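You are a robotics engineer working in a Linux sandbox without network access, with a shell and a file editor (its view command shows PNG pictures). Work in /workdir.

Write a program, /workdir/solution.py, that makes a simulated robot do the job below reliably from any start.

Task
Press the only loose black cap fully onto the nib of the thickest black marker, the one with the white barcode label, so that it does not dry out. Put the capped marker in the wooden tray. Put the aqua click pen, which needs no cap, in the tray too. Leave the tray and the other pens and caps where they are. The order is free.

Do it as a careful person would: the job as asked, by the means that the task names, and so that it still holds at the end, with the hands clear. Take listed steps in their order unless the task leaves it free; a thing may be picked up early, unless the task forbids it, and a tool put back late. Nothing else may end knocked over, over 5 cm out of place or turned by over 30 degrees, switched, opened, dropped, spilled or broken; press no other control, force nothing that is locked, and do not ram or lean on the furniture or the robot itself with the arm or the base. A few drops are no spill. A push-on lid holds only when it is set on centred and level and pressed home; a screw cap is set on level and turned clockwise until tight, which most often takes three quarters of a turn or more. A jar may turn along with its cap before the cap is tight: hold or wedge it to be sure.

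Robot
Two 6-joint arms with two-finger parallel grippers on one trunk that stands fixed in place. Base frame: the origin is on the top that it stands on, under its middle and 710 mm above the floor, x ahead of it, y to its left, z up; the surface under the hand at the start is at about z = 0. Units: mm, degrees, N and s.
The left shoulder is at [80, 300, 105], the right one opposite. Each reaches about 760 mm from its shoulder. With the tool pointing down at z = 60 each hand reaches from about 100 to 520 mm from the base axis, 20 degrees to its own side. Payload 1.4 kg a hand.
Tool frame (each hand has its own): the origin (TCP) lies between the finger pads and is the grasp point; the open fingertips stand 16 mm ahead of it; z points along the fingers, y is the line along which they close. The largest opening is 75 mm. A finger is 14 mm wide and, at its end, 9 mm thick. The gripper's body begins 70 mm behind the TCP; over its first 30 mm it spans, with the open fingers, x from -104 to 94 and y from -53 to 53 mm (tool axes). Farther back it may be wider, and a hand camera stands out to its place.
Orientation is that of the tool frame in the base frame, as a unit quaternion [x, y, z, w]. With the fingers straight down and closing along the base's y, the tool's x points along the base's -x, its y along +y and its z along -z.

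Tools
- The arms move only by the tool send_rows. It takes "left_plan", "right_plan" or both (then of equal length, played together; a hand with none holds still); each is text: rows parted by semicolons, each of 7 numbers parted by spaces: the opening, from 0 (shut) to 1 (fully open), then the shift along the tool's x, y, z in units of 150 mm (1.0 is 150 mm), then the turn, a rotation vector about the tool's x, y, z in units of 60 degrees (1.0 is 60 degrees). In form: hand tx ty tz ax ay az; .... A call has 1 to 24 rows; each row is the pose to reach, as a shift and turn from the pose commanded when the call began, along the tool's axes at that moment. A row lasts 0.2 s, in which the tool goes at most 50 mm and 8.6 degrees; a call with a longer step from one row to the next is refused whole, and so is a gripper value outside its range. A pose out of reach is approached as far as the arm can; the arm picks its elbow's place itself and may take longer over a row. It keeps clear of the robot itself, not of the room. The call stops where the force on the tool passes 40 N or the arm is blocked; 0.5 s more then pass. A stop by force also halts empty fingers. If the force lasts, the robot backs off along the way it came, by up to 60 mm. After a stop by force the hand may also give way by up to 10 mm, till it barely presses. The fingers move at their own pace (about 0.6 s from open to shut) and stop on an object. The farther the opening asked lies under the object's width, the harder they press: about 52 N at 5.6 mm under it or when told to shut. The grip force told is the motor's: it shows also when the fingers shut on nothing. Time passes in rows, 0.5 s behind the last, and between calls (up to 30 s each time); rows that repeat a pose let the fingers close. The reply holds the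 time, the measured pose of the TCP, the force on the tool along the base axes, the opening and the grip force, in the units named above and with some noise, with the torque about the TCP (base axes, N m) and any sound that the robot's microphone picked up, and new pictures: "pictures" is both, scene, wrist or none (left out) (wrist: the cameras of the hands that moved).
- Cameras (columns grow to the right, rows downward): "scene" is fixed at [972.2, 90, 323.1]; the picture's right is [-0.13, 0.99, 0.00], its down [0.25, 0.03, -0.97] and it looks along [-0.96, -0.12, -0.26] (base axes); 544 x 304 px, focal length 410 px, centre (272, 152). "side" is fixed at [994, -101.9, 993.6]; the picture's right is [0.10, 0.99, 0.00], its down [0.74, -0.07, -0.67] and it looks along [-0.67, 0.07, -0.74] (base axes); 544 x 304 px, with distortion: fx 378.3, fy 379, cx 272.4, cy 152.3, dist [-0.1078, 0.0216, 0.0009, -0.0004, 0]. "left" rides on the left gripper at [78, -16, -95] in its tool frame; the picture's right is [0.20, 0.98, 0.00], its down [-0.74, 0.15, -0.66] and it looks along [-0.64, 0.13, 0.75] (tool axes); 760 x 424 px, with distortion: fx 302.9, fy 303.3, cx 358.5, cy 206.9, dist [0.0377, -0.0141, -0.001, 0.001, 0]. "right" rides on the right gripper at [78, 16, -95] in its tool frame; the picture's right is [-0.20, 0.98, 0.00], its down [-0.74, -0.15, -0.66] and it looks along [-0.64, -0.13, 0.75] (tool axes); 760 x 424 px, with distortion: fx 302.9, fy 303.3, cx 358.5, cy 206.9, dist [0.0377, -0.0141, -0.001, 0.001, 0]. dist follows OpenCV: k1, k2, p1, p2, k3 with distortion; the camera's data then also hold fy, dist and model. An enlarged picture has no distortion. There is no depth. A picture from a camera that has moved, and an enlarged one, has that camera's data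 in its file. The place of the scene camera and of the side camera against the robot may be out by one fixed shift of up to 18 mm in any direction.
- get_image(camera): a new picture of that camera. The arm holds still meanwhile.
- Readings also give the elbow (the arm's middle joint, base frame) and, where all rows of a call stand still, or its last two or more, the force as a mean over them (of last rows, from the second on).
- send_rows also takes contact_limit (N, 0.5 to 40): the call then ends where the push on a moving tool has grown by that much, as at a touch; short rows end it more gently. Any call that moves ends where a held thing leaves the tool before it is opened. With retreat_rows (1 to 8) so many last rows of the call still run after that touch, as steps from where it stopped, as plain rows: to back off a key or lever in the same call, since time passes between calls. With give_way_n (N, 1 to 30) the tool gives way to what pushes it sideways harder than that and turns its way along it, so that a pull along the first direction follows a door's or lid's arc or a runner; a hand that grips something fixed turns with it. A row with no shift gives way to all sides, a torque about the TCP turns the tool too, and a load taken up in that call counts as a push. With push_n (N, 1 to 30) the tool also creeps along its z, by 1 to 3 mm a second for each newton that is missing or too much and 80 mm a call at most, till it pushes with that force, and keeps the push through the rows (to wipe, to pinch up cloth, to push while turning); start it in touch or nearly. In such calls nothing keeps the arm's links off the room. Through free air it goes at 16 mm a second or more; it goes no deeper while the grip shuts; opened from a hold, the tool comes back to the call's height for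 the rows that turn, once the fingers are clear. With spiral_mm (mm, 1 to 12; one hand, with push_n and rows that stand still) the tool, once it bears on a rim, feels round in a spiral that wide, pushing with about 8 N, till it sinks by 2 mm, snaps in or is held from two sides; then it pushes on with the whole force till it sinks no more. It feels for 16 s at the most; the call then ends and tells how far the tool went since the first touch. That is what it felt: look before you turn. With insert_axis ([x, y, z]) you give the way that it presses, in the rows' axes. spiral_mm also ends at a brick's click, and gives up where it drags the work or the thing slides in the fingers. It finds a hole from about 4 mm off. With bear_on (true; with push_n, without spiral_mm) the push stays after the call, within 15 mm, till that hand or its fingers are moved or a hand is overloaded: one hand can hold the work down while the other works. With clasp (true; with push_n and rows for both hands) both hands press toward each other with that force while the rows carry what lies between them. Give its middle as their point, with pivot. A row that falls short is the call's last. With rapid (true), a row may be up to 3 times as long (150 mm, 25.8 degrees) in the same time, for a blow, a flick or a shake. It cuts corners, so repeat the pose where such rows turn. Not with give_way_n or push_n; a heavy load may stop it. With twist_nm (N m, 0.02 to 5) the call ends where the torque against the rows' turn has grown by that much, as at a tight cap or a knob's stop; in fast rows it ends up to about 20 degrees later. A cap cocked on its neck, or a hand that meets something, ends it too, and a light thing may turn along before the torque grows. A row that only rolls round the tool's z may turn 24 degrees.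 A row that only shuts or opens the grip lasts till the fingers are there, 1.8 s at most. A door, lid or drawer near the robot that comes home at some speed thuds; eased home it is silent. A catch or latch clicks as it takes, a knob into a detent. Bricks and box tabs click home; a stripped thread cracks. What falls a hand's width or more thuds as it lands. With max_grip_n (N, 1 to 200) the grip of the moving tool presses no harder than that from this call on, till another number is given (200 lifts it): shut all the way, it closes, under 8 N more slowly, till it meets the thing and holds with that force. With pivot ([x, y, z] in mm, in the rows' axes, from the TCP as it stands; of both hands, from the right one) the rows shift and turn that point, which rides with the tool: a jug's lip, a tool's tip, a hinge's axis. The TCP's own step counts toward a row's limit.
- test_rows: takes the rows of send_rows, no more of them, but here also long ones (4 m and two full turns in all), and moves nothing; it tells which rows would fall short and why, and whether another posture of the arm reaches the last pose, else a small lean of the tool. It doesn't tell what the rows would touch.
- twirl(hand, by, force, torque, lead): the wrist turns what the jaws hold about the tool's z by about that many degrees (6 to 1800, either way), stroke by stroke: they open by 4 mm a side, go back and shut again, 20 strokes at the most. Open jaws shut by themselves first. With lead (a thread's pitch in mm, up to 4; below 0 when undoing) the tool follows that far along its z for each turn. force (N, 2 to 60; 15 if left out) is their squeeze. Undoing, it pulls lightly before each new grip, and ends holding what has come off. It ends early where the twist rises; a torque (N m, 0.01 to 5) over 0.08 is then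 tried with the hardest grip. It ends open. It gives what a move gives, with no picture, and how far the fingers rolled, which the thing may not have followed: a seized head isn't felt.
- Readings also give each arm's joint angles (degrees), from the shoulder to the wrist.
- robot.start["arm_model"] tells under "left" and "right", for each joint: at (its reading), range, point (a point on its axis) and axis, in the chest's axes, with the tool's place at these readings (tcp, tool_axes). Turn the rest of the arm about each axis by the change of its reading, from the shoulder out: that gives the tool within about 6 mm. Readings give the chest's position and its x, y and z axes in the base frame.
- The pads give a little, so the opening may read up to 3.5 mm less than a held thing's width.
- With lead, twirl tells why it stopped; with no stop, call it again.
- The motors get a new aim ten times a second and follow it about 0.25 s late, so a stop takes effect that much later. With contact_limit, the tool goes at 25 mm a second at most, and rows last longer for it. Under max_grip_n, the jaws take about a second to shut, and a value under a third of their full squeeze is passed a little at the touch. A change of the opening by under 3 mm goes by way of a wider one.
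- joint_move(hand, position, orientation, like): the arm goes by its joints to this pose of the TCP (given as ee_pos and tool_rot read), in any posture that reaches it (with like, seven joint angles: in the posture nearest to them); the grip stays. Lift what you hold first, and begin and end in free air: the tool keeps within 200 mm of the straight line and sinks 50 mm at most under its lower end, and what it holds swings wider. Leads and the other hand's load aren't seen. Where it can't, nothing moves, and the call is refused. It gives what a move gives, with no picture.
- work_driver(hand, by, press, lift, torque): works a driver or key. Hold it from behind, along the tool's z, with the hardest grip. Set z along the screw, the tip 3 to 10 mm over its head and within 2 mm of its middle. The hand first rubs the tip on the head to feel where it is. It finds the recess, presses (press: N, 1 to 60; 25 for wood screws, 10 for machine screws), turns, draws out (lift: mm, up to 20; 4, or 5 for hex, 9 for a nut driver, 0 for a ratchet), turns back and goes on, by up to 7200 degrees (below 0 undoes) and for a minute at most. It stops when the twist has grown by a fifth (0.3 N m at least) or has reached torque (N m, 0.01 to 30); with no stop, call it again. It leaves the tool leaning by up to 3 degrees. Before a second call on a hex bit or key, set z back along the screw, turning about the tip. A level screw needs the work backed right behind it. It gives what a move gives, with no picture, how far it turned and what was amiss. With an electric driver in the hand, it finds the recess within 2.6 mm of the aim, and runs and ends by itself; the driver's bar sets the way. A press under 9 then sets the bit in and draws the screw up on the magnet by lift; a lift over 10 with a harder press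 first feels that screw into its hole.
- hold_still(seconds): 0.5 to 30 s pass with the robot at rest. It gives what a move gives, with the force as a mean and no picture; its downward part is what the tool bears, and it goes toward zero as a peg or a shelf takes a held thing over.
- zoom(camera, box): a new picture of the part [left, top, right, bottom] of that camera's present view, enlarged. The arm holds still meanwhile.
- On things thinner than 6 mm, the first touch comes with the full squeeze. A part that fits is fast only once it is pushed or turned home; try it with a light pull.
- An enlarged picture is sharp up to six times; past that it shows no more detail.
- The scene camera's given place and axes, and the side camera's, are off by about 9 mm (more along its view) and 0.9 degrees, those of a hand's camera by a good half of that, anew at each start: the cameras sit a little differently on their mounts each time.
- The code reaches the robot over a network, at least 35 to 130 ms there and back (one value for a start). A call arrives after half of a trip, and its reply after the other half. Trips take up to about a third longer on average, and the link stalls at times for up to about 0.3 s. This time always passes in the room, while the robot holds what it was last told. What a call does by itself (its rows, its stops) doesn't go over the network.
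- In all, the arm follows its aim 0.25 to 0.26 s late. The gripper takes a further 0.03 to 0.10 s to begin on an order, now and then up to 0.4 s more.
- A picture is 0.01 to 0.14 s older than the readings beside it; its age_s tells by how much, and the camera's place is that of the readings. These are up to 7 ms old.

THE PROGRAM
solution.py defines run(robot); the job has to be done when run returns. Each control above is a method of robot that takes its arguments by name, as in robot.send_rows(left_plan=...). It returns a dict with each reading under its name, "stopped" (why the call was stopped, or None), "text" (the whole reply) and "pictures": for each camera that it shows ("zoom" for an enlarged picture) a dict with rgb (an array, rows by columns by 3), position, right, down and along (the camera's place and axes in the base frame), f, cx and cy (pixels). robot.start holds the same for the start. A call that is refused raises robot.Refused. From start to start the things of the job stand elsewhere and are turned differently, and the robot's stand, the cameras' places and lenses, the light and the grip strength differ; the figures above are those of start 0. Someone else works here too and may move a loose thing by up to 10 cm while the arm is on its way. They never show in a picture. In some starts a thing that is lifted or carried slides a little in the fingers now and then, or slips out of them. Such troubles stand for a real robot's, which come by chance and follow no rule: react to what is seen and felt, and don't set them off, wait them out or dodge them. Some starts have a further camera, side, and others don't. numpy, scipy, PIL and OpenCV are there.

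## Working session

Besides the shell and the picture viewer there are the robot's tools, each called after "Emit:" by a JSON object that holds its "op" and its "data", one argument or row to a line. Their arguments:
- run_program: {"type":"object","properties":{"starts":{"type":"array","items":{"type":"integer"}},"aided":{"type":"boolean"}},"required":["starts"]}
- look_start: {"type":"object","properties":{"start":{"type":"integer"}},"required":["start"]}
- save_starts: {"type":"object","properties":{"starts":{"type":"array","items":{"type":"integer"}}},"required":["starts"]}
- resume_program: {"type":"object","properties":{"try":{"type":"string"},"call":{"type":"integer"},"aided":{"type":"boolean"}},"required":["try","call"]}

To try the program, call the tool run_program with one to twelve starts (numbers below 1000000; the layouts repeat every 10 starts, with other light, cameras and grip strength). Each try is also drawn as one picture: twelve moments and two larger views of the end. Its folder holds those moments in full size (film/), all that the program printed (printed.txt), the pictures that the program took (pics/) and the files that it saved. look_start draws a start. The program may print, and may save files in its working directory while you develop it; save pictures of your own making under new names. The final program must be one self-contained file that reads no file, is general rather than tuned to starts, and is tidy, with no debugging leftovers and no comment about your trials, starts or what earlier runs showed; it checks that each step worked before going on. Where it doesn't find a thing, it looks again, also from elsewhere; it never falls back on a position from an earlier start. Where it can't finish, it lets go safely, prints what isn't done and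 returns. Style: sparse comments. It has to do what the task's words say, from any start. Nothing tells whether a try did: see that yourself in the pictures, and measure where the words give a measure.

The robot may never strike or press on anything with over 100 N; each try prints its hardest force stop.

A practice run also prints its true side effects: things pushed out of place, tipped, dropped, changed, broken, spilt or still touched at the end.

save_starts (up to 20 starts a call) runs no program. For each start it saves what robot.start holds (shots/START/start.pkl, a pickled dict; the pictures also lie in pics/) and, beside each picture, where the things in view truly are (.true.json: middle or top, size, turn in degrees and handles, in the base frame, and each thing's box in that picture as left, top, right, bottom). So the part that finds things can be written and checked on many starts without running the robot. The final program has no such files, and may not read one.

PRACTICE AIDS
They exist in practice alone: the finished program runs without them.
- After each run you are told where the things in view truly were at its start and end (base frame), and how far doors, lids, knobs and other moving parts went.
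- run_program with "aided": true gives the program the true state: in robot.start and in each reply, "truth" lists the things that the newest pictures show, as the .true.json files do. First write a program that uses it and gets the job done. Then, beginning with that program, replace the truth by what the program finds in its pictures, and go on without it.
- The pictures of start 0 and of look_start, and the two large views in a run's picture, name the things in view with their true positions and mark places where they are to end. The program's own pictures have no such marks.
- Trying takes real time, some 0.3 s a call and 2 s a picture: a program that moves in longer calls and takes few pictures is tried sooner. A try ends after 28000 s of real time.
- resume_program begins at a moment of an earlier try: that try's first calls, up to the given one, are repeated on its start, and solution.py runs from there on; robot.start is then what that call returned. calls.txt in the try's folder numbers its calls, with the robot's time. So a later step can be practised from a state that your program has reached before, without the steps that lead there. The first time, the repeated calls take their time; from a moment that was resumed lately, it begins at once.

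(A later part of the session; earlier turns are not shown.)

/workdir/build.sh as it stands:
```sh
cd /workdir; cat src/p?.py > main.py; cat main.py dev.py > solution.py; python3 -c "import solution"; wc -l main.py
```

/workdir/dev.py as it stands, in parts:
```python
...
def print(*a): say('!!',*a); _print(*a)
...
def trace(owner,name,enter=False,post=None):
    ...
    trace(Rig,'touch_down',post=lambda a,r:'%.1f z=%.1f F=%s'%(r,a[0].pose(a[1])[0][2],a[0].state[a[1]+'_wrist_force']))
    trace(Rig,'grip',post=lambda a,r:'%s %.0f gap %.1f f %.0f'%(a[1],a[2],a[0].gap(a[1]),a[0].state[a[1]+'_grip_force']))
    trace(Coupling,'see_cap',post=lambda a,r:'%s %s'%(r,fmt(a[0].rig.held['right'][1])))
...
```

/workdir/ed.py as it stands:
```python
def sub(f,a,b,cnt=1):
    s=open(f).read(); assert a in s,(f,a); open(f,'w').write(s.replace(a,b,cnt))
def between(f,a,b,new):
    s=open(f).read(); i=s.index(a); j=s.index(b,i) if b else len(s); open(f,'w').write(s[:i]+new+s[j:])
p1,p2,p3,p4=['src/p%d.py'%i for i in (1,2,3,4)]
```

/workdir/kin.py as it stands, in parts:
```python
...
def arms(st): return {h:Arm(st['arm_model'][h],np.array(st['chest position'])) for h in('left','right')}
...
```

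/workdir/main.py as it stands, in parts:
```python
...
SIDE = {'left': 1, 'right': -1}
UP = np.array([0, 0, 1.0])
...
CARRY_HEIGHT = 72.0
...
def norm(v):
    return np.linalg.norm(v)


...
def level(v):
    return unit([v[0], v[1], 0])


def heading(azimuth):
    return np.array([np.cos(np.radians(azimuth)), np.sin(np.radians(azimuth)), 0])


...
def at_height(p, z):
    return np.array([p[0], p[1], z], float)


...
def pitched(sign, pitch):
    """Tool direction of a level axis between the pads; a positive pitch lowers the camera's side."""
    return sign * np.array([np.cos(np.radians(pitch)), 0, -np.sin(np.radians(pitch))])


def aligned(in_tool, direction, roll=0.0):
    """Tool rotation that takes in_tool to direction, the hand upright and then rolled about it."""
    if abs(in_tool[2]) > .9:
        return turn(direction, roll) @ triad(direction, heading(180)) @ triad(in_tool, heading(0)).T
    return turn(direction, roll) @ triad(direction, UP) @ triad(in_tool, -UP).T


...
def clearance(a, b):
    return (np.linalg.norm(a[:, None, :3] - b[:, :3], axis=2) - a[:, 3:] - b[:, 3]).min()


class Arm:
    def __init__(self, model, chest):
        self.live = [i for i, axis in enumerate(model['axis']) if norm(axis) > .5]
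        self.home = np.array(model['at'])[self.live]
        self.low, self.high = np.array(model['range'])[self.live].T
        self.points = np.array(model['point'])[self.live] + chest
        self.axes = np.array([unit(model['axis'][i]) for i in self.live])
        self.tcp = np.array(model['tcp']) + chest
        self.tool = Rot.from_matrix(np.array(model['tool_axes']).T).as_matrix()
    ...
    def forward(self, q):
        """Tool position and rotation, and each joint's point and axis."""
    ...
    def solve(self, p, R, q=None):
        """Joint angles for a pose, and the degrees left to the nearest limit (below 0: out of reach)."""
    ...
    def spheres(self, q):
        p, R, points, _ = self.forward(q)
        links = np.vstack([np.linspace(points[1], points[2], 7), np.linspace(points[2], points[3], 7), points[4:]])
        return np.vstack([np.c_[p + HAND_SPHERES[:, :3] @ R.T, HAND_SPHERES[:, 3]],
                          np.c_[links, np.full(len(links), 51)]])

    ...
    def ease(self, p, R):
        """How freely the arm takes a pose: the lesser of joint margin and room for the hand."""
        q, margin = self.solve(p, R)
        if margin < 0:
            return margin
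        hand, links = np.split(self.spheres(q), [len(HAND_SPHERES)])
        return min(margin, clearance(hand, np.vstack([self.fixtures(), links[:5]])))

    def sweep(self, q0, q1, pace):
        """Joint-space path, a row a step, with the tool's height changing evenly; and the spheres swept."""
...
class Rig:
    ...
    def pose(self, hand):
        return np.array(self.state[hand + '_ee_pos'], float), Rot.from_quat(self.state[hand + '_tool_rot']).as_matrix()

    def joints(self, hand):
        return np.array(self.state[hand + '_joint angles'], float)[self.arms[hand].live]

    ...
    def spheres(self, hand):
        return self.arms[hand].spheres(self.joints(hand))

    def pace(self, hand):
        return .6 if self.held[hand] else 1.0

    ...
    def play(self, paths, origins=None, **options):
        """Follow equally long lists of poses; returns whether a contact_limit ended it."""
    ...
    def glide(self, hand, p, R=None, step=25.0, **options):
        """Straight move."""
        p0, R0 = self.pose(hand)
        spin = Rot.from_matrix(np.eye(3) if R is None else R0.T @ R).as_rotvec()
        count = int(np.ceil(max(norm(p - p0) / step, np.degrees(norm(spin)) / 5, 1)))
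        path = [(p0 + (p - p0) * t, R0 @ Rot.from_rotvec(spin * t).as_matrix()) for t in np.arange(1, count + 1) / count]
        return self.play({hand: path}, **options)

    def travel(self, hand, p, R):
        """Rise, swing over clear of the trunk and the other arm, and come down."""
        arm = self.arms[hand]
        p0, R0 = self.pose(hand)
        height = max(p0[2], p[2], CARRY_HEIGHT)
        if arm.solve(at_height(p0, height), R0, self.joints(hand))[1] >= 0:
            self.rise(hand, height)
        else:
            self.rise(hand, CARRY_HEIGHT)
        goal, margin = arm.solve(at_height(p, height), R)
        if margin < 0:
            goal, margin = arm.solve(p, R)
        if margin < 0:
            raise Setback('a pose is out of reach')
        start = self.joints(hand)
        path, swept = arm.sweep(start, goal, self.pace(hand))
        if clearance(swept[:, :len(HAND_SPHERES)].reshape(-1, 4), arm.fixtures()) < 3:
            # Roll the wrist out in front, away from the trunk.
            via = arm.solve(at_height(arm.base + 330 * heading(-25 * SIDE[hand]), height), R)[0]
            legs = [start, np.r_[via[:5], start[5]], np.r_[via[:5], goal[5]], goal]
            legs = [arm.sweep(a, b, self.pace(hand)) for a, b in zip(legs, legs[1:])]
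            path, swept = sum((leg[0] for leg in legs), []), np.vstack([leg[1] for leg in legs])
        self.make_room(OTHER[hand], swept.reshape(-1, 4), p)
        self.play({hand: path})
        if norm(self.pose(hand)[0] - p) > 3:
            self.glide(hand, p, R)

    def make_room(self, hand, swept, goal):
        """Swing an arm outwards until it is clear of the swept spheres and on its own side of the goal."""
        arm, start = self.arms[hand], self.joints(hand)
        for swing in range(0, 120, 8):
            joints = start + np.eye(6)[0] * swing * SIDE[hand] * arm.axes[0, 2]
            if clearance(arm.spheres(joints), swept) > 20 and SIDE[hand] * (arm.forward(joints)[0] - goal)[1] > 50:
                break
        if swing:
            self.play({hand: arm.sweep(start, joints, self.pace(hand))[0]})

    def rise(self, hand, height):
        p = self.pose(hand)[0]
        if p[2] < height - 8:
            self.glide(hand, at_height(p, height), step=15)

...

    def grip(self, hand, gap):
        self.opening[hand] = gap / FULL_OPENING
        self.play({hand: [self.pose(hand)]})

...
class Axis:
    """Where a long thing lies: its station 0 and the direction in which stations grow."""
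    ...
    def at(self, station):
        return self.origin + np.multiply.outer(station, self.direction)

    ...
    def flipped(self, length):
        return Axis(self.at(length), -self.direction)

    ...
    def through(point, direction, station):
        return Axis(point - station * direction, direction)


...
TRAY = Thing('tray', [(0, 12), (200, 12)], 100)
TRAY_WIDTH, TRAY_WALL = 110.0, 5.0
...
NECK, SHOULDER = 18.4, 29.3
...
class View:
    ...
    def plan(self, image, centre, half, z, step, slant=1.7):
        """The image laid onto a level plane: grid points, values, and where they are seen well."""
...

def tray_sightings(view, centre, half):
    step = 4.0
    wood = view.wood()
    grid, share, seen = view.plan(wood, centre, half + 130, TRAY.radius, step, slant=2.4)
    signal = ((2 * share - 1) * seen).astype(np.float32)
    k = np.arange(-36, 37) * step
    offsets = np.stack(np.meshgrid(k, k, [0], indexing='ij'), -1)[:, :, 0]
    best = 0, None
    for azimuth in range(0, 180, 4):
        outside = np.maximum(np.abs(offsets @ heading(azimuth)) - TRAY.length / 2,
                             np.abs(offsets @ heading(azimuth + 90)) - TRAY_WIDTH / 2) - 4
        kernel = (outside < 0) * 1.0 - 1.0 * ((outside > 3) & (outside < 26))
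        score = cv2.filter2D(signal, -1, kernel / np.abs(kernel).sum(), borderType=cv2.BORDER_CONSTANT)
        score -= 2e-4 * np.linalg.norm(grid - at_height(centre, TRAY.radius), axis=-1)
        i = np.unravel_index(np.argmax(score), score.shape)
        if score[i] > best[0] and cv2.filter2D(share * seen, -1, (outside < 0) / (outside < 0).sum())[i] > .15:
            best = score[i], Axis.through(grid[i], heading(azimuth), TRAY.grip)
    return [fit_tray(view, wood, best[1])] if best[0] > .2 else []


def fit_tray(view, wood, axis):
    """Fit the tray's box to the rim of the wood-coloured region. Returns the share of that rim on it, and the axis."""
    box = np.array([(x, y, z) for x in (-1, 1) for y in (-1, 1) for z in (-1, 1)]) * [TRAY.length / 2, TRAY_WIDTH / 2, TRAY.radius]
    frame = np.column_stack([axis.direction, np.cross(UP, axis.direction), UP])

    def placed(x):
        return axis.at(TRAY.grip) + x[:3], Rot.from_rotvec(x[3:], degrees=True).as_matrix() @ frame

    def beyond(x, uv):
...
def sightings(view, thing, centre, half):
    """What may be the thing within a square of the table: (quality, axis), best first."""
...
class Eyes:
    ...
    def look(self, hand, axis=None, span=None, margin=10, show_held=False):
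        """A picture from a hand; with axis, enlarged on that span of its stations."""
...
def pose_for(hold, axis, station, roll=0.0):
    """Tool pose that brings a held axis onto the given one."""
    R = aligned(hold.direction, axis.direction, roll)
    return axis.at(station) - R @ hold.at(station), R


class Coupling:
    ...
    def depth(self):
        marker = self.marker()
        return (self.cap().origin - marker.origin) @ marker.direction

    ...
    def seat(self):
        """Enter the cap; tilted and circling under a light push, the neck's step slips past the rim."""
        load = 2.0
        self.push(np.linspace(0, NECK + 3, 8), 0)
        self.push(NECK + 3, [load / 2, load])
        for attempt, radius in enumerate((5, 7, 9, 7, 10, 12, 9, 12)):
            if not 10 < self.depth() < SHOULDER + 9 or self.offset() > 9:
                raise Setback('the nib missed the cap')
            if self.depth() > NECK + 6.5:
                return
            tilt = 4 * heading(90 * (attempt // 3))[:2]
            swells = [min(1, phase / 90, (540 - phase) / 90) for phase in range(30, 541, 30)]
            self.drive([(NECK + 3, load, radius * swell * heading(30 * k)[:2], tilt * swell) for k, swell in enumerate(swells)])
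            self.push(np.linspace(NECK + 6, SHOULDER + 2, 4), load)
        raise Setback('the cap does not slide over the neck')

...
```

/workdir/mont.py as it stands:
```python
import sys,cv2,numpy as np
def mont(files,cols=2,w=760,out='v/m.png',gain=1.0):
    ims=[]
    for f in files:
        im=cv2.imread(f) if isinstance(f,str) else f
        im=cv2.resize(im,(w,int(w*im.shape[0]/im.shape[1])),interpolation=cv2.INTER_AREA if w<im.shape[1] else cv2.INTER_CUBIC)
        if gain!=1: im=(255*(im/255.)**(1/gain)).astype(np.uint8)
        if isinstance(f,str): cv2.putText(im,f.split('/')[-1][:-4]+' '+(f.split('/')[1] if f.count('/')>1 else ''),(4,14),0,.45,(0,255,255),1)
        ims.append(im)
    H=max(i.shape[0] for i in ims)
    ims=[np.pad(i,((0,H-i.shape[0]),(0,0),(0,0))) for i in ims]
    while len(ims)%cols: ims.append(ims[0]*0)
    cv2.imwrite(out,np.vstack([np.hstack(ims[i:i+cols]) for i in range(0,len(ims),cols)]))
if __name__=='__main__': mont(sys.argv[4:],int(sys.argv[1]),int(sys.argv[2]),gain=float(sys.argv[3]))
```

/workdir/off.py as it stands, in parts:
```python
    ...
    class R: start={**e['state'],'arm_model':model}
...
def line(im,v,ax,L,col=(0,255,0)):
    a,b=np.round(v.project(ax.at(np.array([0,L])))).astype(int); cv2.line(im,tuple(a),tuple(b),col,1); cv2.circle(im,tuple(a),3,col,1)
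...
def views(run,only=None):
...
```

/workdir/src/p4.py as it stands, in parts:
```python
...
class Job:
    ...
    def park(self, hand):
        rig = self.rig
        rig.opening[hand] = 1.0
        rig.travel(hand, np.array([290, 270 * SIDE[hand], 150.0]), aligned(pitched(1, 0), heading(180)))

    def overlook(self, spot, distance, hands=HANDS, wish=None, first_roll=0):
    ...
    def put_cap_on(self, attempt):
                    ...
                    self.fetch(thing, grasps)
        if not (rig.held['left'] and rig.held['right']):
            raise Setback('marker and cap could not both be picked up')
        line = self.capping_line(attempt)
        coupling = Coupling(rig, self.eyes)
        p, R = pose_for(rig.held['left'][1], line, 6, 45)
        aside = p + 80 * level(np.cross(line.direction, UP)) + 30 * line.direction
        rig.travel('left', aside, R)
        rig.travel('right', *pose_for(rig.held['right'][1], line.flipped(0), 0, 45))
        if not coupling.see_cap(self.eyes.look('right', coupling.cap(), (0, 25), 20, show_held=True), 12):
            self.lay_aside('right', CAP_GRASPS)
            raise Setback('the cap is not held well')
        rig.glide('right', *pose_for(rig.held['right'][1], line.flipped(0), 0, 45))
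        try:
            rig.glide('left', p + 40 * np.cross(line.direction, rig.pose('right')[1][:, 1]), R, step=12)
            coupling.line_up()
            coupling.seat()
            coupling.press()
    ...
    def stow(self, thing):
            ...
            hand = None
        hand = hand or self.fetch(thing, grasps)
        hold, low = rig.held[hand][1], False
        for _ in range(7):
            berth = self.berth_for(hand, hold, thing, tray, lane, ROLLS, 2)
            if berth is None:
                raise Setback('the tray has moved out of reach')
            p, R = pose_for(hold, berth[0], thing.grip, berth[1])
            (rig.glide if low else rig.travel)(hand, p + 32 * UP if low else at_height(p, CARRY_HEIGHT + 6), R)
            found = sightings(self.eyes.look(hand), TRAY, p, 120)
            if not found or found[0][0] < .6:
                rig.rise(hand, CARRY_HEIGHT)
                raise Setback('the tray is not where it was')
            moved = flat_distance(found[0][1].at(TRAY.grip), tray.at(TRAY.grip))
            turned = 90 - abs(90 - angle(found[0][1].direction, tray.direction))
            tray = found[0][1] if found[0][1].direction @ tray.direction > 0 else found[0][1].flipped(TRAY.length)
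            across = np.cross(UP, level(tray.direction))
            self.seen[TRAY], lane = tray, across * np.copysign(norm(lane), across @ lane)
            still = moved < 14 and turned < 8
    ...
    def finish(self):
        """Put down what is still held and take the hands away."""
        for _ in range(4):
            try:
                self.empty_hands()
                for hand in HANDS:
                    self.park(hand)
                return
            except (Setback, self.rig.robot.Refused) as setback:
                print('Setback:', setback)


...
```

```bash
cd /workdir && cat > e1.py <<'EOF'
from ed import *
# tray template: unseen ground gives no vote either way
between(p2,"def tray_sightings(","def fit_tray(",'''def tray_sightings(view, centre, half):
    """Match the tray's footprint; where the picture leaves its place open, the one nearest to centre wins."""
    step = 4.0
    wood = view.wood()
    grid, share, seen = view.plan(wood, centre, half + 130, TRAY.radius, step, slant=2.4)
    k = np.arange(-36, 37) * step
    offsets = np.stack(np.meshgrid(k, k, [0], indexing='ij'), -1)[:, :, 0]
    best = .15, None
    for azimuth in range(0, 180, 4):
        outside = np.maximum(np.abs(offsets @ heading(azimuth)) - TRAY.length / 2,
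                             np.abs(offsets @ heading(azimuth + 90)) - TRAY_WIDTH / 2) - 4
        score = sum(cv2.filter2D(signal * seen, -1, region / np.sum(outside < 0), borderType=cv2.BORDER_CONSTANT)
                    for signal, region in ((1.6 * share - .6, outside < 0), (-share, (outside > 3) & (outside < 26))))
        score -= 3e-4 * np.linalg.norm(grid - at_height(centre, TRAY.radius), axis=-1)
        i = np.unravel_index(np.argmax(score), score.shape)
        if score[i] > best[0]:
            best = score[i], Axis.through(grid[i], heading(azimuth), TRAY.grip)
    return [fit_tray(view, wood, best[1])] if best[1] else []


''')
sub(p4,'''            (rig.glide if low else rig.travel)(hand, p + 32 * UP if low else at_height(p, CARRY_HEIGHT + 6), R)
            found = sightings(self.eyes.look(hand), TRAY, p, 120)
''','''            if low:
                rig.glide(hand, at_height(p, rig.pose(hand)[0][2]), R, step=15)
                rig.glide(hand, p + 32 * UP, step=15)
            else:
                # Shifted towards the camera's side, so that one end of the tray shows.
                above = [at_height(p, CARRY_HEIGHT + 6) + shift * level(R[:, 0]) for shift in (60, 40, 0)]
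                rig.travel(hand, next((p for p in above if rig.arms[hand].ease(p, R) > 5), above[-1]), R)
            found = sightings(self.eyes.look(hand), TRAY, tray.at(TRAY.grip), 120)
''')
sub(p3,"if self.depth() > NECK + 6.5:","if self.depth() > SHOULDER - 1:")
between(p1,"    def make_room(","    def rise(",'''    def make_room(self, hand, swept, goal, room):
        """Draw an arm back to its corner, and on outwards, until it is clear of the swept spheres and the goal."""
        arm, start = self.arms[hand], self.joints(hand)
        corner = np.r_[arm.solve(*parking_pose(hand))[0][:5], start[5]]
        outwards = corner + np.eye(6)[0] * 80 * SIDE[hand] * arm.axes[0, 2]
        stops = np.vstack([np.linspace(start, corner, 6), np.linspace(corner, outwards, 9)[1:]])
        gaps = [min(clearance(arm.spheres(q), swept) - room, SIDE[hand] * (arm.forward(q)[0] - goal)[1] - 50, 0) for q in stops]
        stop = np.argmax(gaps - np.arange(len(stops)))
        if stop:
            self.rise(hand, CARRY_HEIGHT)
            self.play({hand: arm.sweep(self.joints(hand), stops[stop], self.pace(hand))[0]})

''')
sub(p1,"def travel(self, hand, p, R):","def travel(self, hand, p, R, room=50):")
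sub(p1,"swept.reshape(-1, 4), p)\n","swept.reshape(-1, 4), p, room)\n")
sub(p1,'''class Arm:''','''def parking_pose(hand):
    return np.array([290, 270 * SIDE[hand], 150.0]), aligned(pitched(1, 0), heading(180))


class Arm:''')
sub(p4,'''        rig = self.rig
        rig.opening[hand] = 1.0
        rig.travel(hand, np.array([290, 270 * SIDE[hand], 150.0]), aligned(pitched(1, 0), heading(180)))
''','''        self.rig.opening[hand] = 1.0
        self.rig.travel(hand, *parking_pose(hand), room=15)
''')
sub(p4,"rig.travel('right', *pose_for(rig.held['right'][1], line.flipped(0), 0, 45))\n        if not","rig.travel('right', *pose_for(rig.held['right'][1], line.flipped(0), 0, 45), room=15)\n        if not")
between(p1,"        for _ in range(4):\n            before = self.pose(hand)[0]","    def grip(",'''        for limit in (4, 6, 6, 6):
            before = self.pose(hand)[0]
            touched = self.glide(hand, at_height(before, min(expected - 14, before[2] - 10)), step=3, contact_limit=limit)
            z = self.pose(hand)[0][2]
            if touched and (z < expected + 4 or z > before[2] - 1.5 and limit > 4):
                break
        return z - expected

''')
sub('dev.py',"    trace(Rig,'grip',","    trace(Rig,'glide',post=lambda a,r:'touch_down' in STACK and '%s z=%.1f F=%s'%(r,a[0].pose(a[1])[0][2],a[0].state[a[1]+'_wrist_force']))\n    trace(Rig,'grip',")
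EOF
python e1.py && sh build.sh && cat off.py | head -50; grep -E 'touch_down' runs/012*/trace.txt | cut -c1-140 | awk '{print $1,$6,$7,$8,$9,$10,$11}' | head -60
```

```text
1450 main.py
import sys,pickle,glob,time,re
ns={}
exec(''.join(open('src/'+f).read() for f in sorted(__import__('os').listdir('src')) if f.endswith('.py')),globals())
from mont import mont
np.set_printoptions(precision=1,suppress=True,linewidth=200)
def load(run):
    L,model=pickle.load(open(glob.glob('runs/'+run+'*')[0]+'/log.pkl','rb'))
    for e in L: e['pic']={**e['cam'],'rgb':cv2.imdecode(e['jpg'],1)}
    return L,model
def rig_of(e,model):
    class R: start={**e['state'],'arm_model':model}
    return Rig(R)
def bgr(v,g=.8): return (255*np.clip(v.rgb[...,::-1]/255,0,1)**g).astype(np.uint8).copy()
def shade(im,v): im[v.valid==0]=im[v.valid==0]//2+np.uint8([60,0,0]); return im
def line(im,v,ax,L,col=(0,255,0)):
    a,b=np.round(v.project(ax.at(np.array([0,L])))).astype(int); cv2.line(im,tuple(a),tuple(b),col,1); cv2.circle(im,tuple(a),3,col,1)
THINGS={t.name:t for t in (CAP,MARKER,CAPPED,PEN,TRAY)}
def views(run,only=None):
    L,model=load(run); out=[]; rig=rig_of(L[0],model); eyes=Eyes(rig)
    for i,e in enumerate(L):
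        if only is not None and i+1 not in only and not (e['box'] is None and len(eyes.mounts[e['hand']])<5 and e['state'][e['hand']+'_finger_gap']>70): out.append(None); continue
        rig=rig_of(e,model); eyes.rig=rig
        rig.held={h:v and (THINGS[v[0]],Axis(v[1],v[2])) for h,v in e.get('held',dict.fromkeys(HANDS)).items()}
        rig.picture=lambda *a,e=e: e['pic']; eyes.box=lambda *a:None
        show='see_' in e['tag'] or (e['tag'].split('/')[-1] in('put_cap_on','drive') and e['box'] is not None)
        v=eyes.look(e['hand'],None if e['box'] is None else Axis(UP,UP),None,show_held=show)
        v.e=e; v.rig=rig; v.hand=e['hand']; v.eyes=eyes; out.append(v)
    return out
def ax(x,y,z,az,el=0): return Axis(np.array([x,y,z],float),heading(az)*np.cos(np.radians(el))+UP*np.sin(np.radians(el)))
def fa(x): return 'Ax(%s az%.0f el%.0f)'%(x.origin.round().astype(int),np.degrees(np.arctan2(x.direction[1],x.direction[0])),np.degrees(np.arcsin(x.direction[2])))
def draw(im,v,thing,axis,col=(0,255,0)):
    for u in outline(v,thing,axis)[2]: cv2.circle(im,tuple(np.round(u).astype(int)),1,col,-1)
def label(im,t): cv2.putText(im,str(t),(8,28),0,.9,(0,255,255),2); return im
runs/012_start10/trace.txt: 0.4 z=22.3 F=[-1.1, 0.4, 2.1] 
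runs/012_start10/trace.txt: 0.8 z=17.6 F=[-1.3, 0.0, 1.6] 
runs/012_start10/trace.txt: 1.8 z=18.1 F=[-1.2, 0.9, 0.6] 
runs/012_start10/trace.txt: 0.1 z=20.4 F=[-0.1, -3.3, -0.6] 
runs/012_start10/trace.txt: 3.9 z=23.7 F=[-1.4, 0.0, 0.1] 
runs/012_start10/trace.txt: 1.6 z=17.1 F=[-1.7, 0.8, -0.1] 
runs/012_start10/trace.txt: 15.5 z=35.6 F=[0.1, -1.1, 0.2] 
runs/012_start10/trace.txt: 10.2 z=30.8 F=[-0.9, 3.0, -0.2] 
runs/012_start11/trace.txt: 0.9 z=24.7 F=[-1.0, -0.2, 1.0] 
runs/012_start11/trace.txt: 1.2 z=16.6 F=[1.4, 0.2, 0.8] 
runs/012_start11/trace.txt: 1.7 z=15.9 F=[-0.6, -0.2, 1.4] 
runs/012_start11/trace.txt: 5.9 z=22.2 F=[-1.0, -0.6, 0.4] 
runs/012_start11/trace.txt: 5.6 z=19.2 F=[-0.3, -0.4, 0.5] 
runs/012_start12/trace.txt: 0.4 z=18.7 F=[-0.2, 1.4, -0.8] 
runs/012_start12/trace.txt: 1.1 z=16.0 F=[1.4, -1.1, 0.7] 
runs/012_start12/trace.txt: 1.5 z=15.9 F=[-0.3, 2.0, 1.9] 
runs/012_start12/trace.txt: 14.5 z=30.8 F=[-2.9, 4.5, 0.2] 
runs/012_start12/trace.txt: 0.7 z=16.3 F=[0.4, 0.3, 0.9] 
runs/012_start12/trace.txt: 2.4 z=19.8 F=[-0.3, 1.3, 0.9] 
runs/012_start12/trace.txt: -4.5 z=10.0 F=[-0.8, -0.3, 0.8] 
runs/012_start12/trace.txt: 9.9 z=24.4 F=[0.7, -1.1, 0.4] 
runs/012_start13/trace.txt: 0.3 z=22.1 F=[-1.0, -0.5, 1.4] 
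runs/012_start13/trace.txt: 51.8 z=70.8 F=[-0.4, -0.4, 0.5] 
runs/012_start13/trace.txt: 53.9 z=73.1 F=[-1.5, 0.2, 0.4] 
runs/012_start13/trace.txt: 52.5 z=71.8 F=[-0.9, 0.0, 1.7] 
runs/012_start13/trace.txt: 52.0 z=71.1 F=[0.4, 0.3, 1.0] 
runs/012_start13/trace.txt: 52.7 z=71.7 F=[-0.4, 0.3, 0.5] 
runs/012_start13/trace.txt: 54.1 z=73.2 F=[-0.5, 0.9, -0.6] 
runs/012_start13/trace.txt: 52.5 z=71.3 F=[-0.1, 0.7, -0.2] 
runs/012_start13/trace.txt: 54.2 z=73.2 F=[-0.7, -1.4, 0.6] 
runs/012_start13/trace.txt: 53.5 z=72.5 F=[-1.5, 0.3, -0.7] 
runs/012_start13/trace.txt: 54.8 z=73.6 F=[-1.2, 0.0, 1.2] 
runs/012_start13/trace.txt: 51.3 z=70.5 F=[-0.3, 1.1, -0.4] 
runs/012_start13/trace.txt: 53.9 z=72.8 F=[0.9, 0.2, 0.4] 
runs/012_start13/trace.txt: 51.1 z=71.2 F=[-1.6, 0.3, -0.5] 
runs/012_start13/trace.txt: 53.3 z=72.5 F=[-1.4, -0.9, 1.3] 
runs/012_start13/trace.txt: 53.1 z=72.3 F=[-1.7, 0.4, -0.2] 
runs/012_start13/trace.txt: 53.1 z=73.0 F=[0.2, 0.9, 0.3] 
runs/012_start13/trace.txt: 52.5 z=71.4 F=[-0.4, -0.5, 1.2] 
runs/012_start13/trace.txt: 51.3 z=70.5 F=[0.6, 0.6, 0.0] 
runs/012_start13/trace.txt: 54.0 z=72.9 F=[0.3, -0.2, 0.8] 
runs/012_start13/trace.txt: 54.6 z=73.7 F=[-0.6, 0.5, 1.0] 
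runs/012_start13/trace.txt: 52.9 z=72.2 F=[-0.2, -0.9, -0.2] 
runs/012_start13/trace.txt: 51.7 z=71.7 F=[-0.4, 0.1, 0.0] 
runs/012_start13/trace.txt: 51.5 z=70.6 F=[0.0, -0.7, 1.1] 
runs/012_start13/trace.txt: 54.4 z=73.1 F=[-0.7, 0.5, 0.8] 
runs/012_start13/trace.txt: 53.6 z=72.7 F=[0.6, 0.3, 0.8] 
runs/012_start13/trace.txt: 53.5 z=72.3 F=[-0.3, 0.0, 0.7] 
runs/012_start13/trace.txt: 53.9 z=72.7 F=[-0.8, 0.2, 0.1] 
runs/012_start13/trace.txt: 52.0 z=71.0 F=[-0.4, 0.4, 1.7] 
runs/012_start13/trace.txt: 54.0 z=73.1 F=[0.0, 1.0, 0.2] 
runs/012_start13/trace.txt: 53.4 z=72.4 F=[-0.7, 0.5, -0.7] 
runs/012_start13/trace.txt: 53.6 z=72.7 F=[-0.5, 0.6, 0.8] 
runs/012_start13/trace.txt: 52.4 z=71.5 F=[-0.1, -0.1, 1.5] 
runs/012_start13/trace.txt: 55.0 z=74.2 F=[0.2, -1.9, 0.7] 
runs/012_start13/trace.txt: 53.9 z=73.1 F=[0.1, 0.2, 0.7] 
runs/012_start13/trace.txt: 51.6 z=71.4 F=[-0.3, 0.5, 1.4] 
runs/012_start13/trace.txt: 52.3 z=71.5 F=[0.6, -0.3, 1.3] 
runs/012_start13/trace.txt: 53.9 z=72.9 F=[0.2, -0.4, 0.8] 
runs/012_start13/trace.txt: 54.2 z=73.1 F=[0.4, 1.0, -0.5] 
```

```bash
cd /workdir && cat > t10.py <<'EOF'
from off import *
V=views('014',only=[70,71,72,73,77,78])
for k in (70,71,72,73,77,78):
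    v=V[k-1]; c=np.array([425,-150,12.])
    p=v.rig.pose(v.hand)[0]
    print(k,v.e['tag'],p,[(round(q,2),a.at(100).round(),round(np.degrees(np.arctan2(*a.direction[1::-1])))) for q,a in sightings(v,TRAY,c,120)])
for run in ('012_start10','012_start14','012_start16','012_start18'):
    V=views(run)
    for k,v in enumerate(V):
        if v.e['box'] is None and (v.e['tag']=='survey' or 'check_tray' in v.e['tag']):
            p,R=v.rig.pose(v.hand); c=p+R@[-22,0,142]
            s=sightings(v,TRAY,c,240 if v.e['tag']=='survey' else 135)
            if s: print(run[-2:],k+1,v.hand,v.e['tag'][-10:],[(round(q,2),a.at(100).round(),round(np.degrees(np.arctan2(*a.direction[1::-1])))) for q,a in s])
EOF
python t10.py 2>&1 | sed 's/np.float64//g; s/array//g' | cut -c1-140; grep -h -i 'tray' runs/014*/trace.txt | head -20 | cut -c1-150
```

```text
70 stow [ 431.  -128.9   78.2] [((0.88), ([ 423., -145.,   10.]), 171)]
71 stow [ 472.7 -138.1   77.5] [((0.83), ([ 428., -148.,   11.]), 171)]
72 stow [ 427.7 -133.4   77.4] [((0.93), ([ 426., -145.,   11.]), 171)]
73 stow [ 470.2 -136.8   80.9] [((0.83), ([ 428., -149.,   11.]), 171)]
77 stow/find/examine [403.9 -69.6 128.6] [((1.0), ([ 437., -163.,   12.]), 166)]
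78 stow [ 440.1 -147.3   78.2] [((0.88), ([ 428., -147.,   11.]), 171)]
10 3 left survey [((0.93), ([ 214., -223.,    6.]), 97)]
10 5 right survey [((1.0), ([ 225., -205.,   12.]), 100)]
10 40 right nd/examine [((1.0), ([ 227., -210.,   11.]), 100)]
10 41 right check_tray [((1.0), ([ 222., -211.,   10.]), 101)]
10 56 right nd/examine [((1.0), ([ 226., -209.,   11.]), 100)]
10 57 right check_tray [((1.0), ([ 222., -210.,   10.]), 101)]
14 3 left survey [((1.0), ([ 251., -261.,   10.]), 112)]
14 5 right survey [((1.0), ([ 257., -302.,    7.]), 110)]
14 7 right survey [((1.0), ([ 253., -292.,    8.]), 111)]
14 43 right nd/examine [((1.0), ([ 256., -293.,    5.]), 110)]
14 44 right check_tray [((1.0), ([ 253., -293.,    7.]), 110)]
14 51 right nd/examine [((1.0), ([ 256., -293.,    5.]), 110)]
14 52 right check_tray [((1.0), ([ 252., -294.,    7.]), 110)]
16 1 left survey [((1.0), ([ 352., -175.,    5.]), 7)]
16 3 left survey [((0.96), ([ 387., -231.,  -17.]), 9)]
16 4 right survey [((1.0), ([ 396., -205.,   11.]), 13)]
16 5 right survey [((0.98), ([ 399., -204.,   12.]), 14)]
16 6 right survey [((0.83), ([ 403., -203.,    9.]), 12)]
16 63 right nd/examine [((1.0), ([ 396., -209.,   10.]), 13)]
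16 64 right check_tray [((1.0), ([ 394., -208.,    9.]), 14)]
16 76 right nd/examine [((1.0), ([ 396., -207.,   10.]), 13)]
16 77 right check_tray [((1.0), ([ 394., -208.,    9.]), 14)]
18 1 left survey [((0.93), ([ 436., -200.,   21.]), 23)]
18 3 left survey [((1.0), ([ 440., -207.,   22.]), 23)]
18 4 right survey [((1.0), ([ 434., -160.,   12.]), 23)]
18 5 right survey [((0.83), ([ 439., -156.,   13.]), 23)]
18 6 right survey [((1.0), ([ 436., -157.,   13.]), 23)]
18 38 right nd/examine [((1.0), ([ 432., -162.,   10.]), 24)]
18 39 right check_tray [((1.0), ([ 430., -161.,   10.]), 24)]
18 54 right nd/examine [((1.0), ([ 433., -163.,   10.]), 23)]
18 55 right check_tray [((1.0), ([ 431., -162.,   10.]), 23)]
  381 c9   p1    sightings tray [[0.90 Ax([ 369 -229   -1] az78 el3)]]
  387 c11  p2    sightings tray [[1.00 Ax([ 523 -208   11] az166 el-1)]]
  562 c158 p59   > find tray
  564 c161 p60     sightings tray [[1.00 Ax([ 529 -158    5] az172 el1)]]
  566 c163 p61     sightings tray [[1.00 Ax([ 529 -158    7] az172 el1)]]
  566 c163 p61    examine tray Ax([ 529 -158    9] az172 el0)
  614 c199 p70   sightings tray [[0.93 Ax([ 570 -167    6] az172 el2)]]
  616 c201 p71   sightings tray [[0.83 Ax([ 527 -163    8] az171 el2)]]
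  618 c203 p72   sightings tray [[0.93 Ax([ 568 -167    6] az171 el2)]]
  619 c205 p73   sightings tray [[0.83 Ax([ 527 -164    8] az171 el2)]]
  621 c207 p74   sightings tray [[0.93 Ax([ 570 -167    6] az172 el1)]]
  623 c210 p75   sightings tray [[0.83 Ax([ 527 -164    7] az171 el2)]]
  625 c212 p76   sightings tray [[0.93 Ax([ 569 -167    6] az171 el1)]]
  625 c212 p76  !! Setback: the capped marker could not be laid in the tray
  625 c212 p76  > recover the capped marker could not be laid in the tray
  625 c212 p76   > find tray
  632 c217 p77     sightings tray [[1.00 Ax([ 534 -187   15] az166 el-1)]]
  632 c217 p77    examine tray Ax([ 534 -187   12] az166 el0)
  636 c220 p78   sightings tray [[0.88 Ax([ 526 -163    8] az171 el2)]]
  637 c222 p79   sightings tray [[0.93 Ax([ 569 -167    6] az172 el2)]]
```

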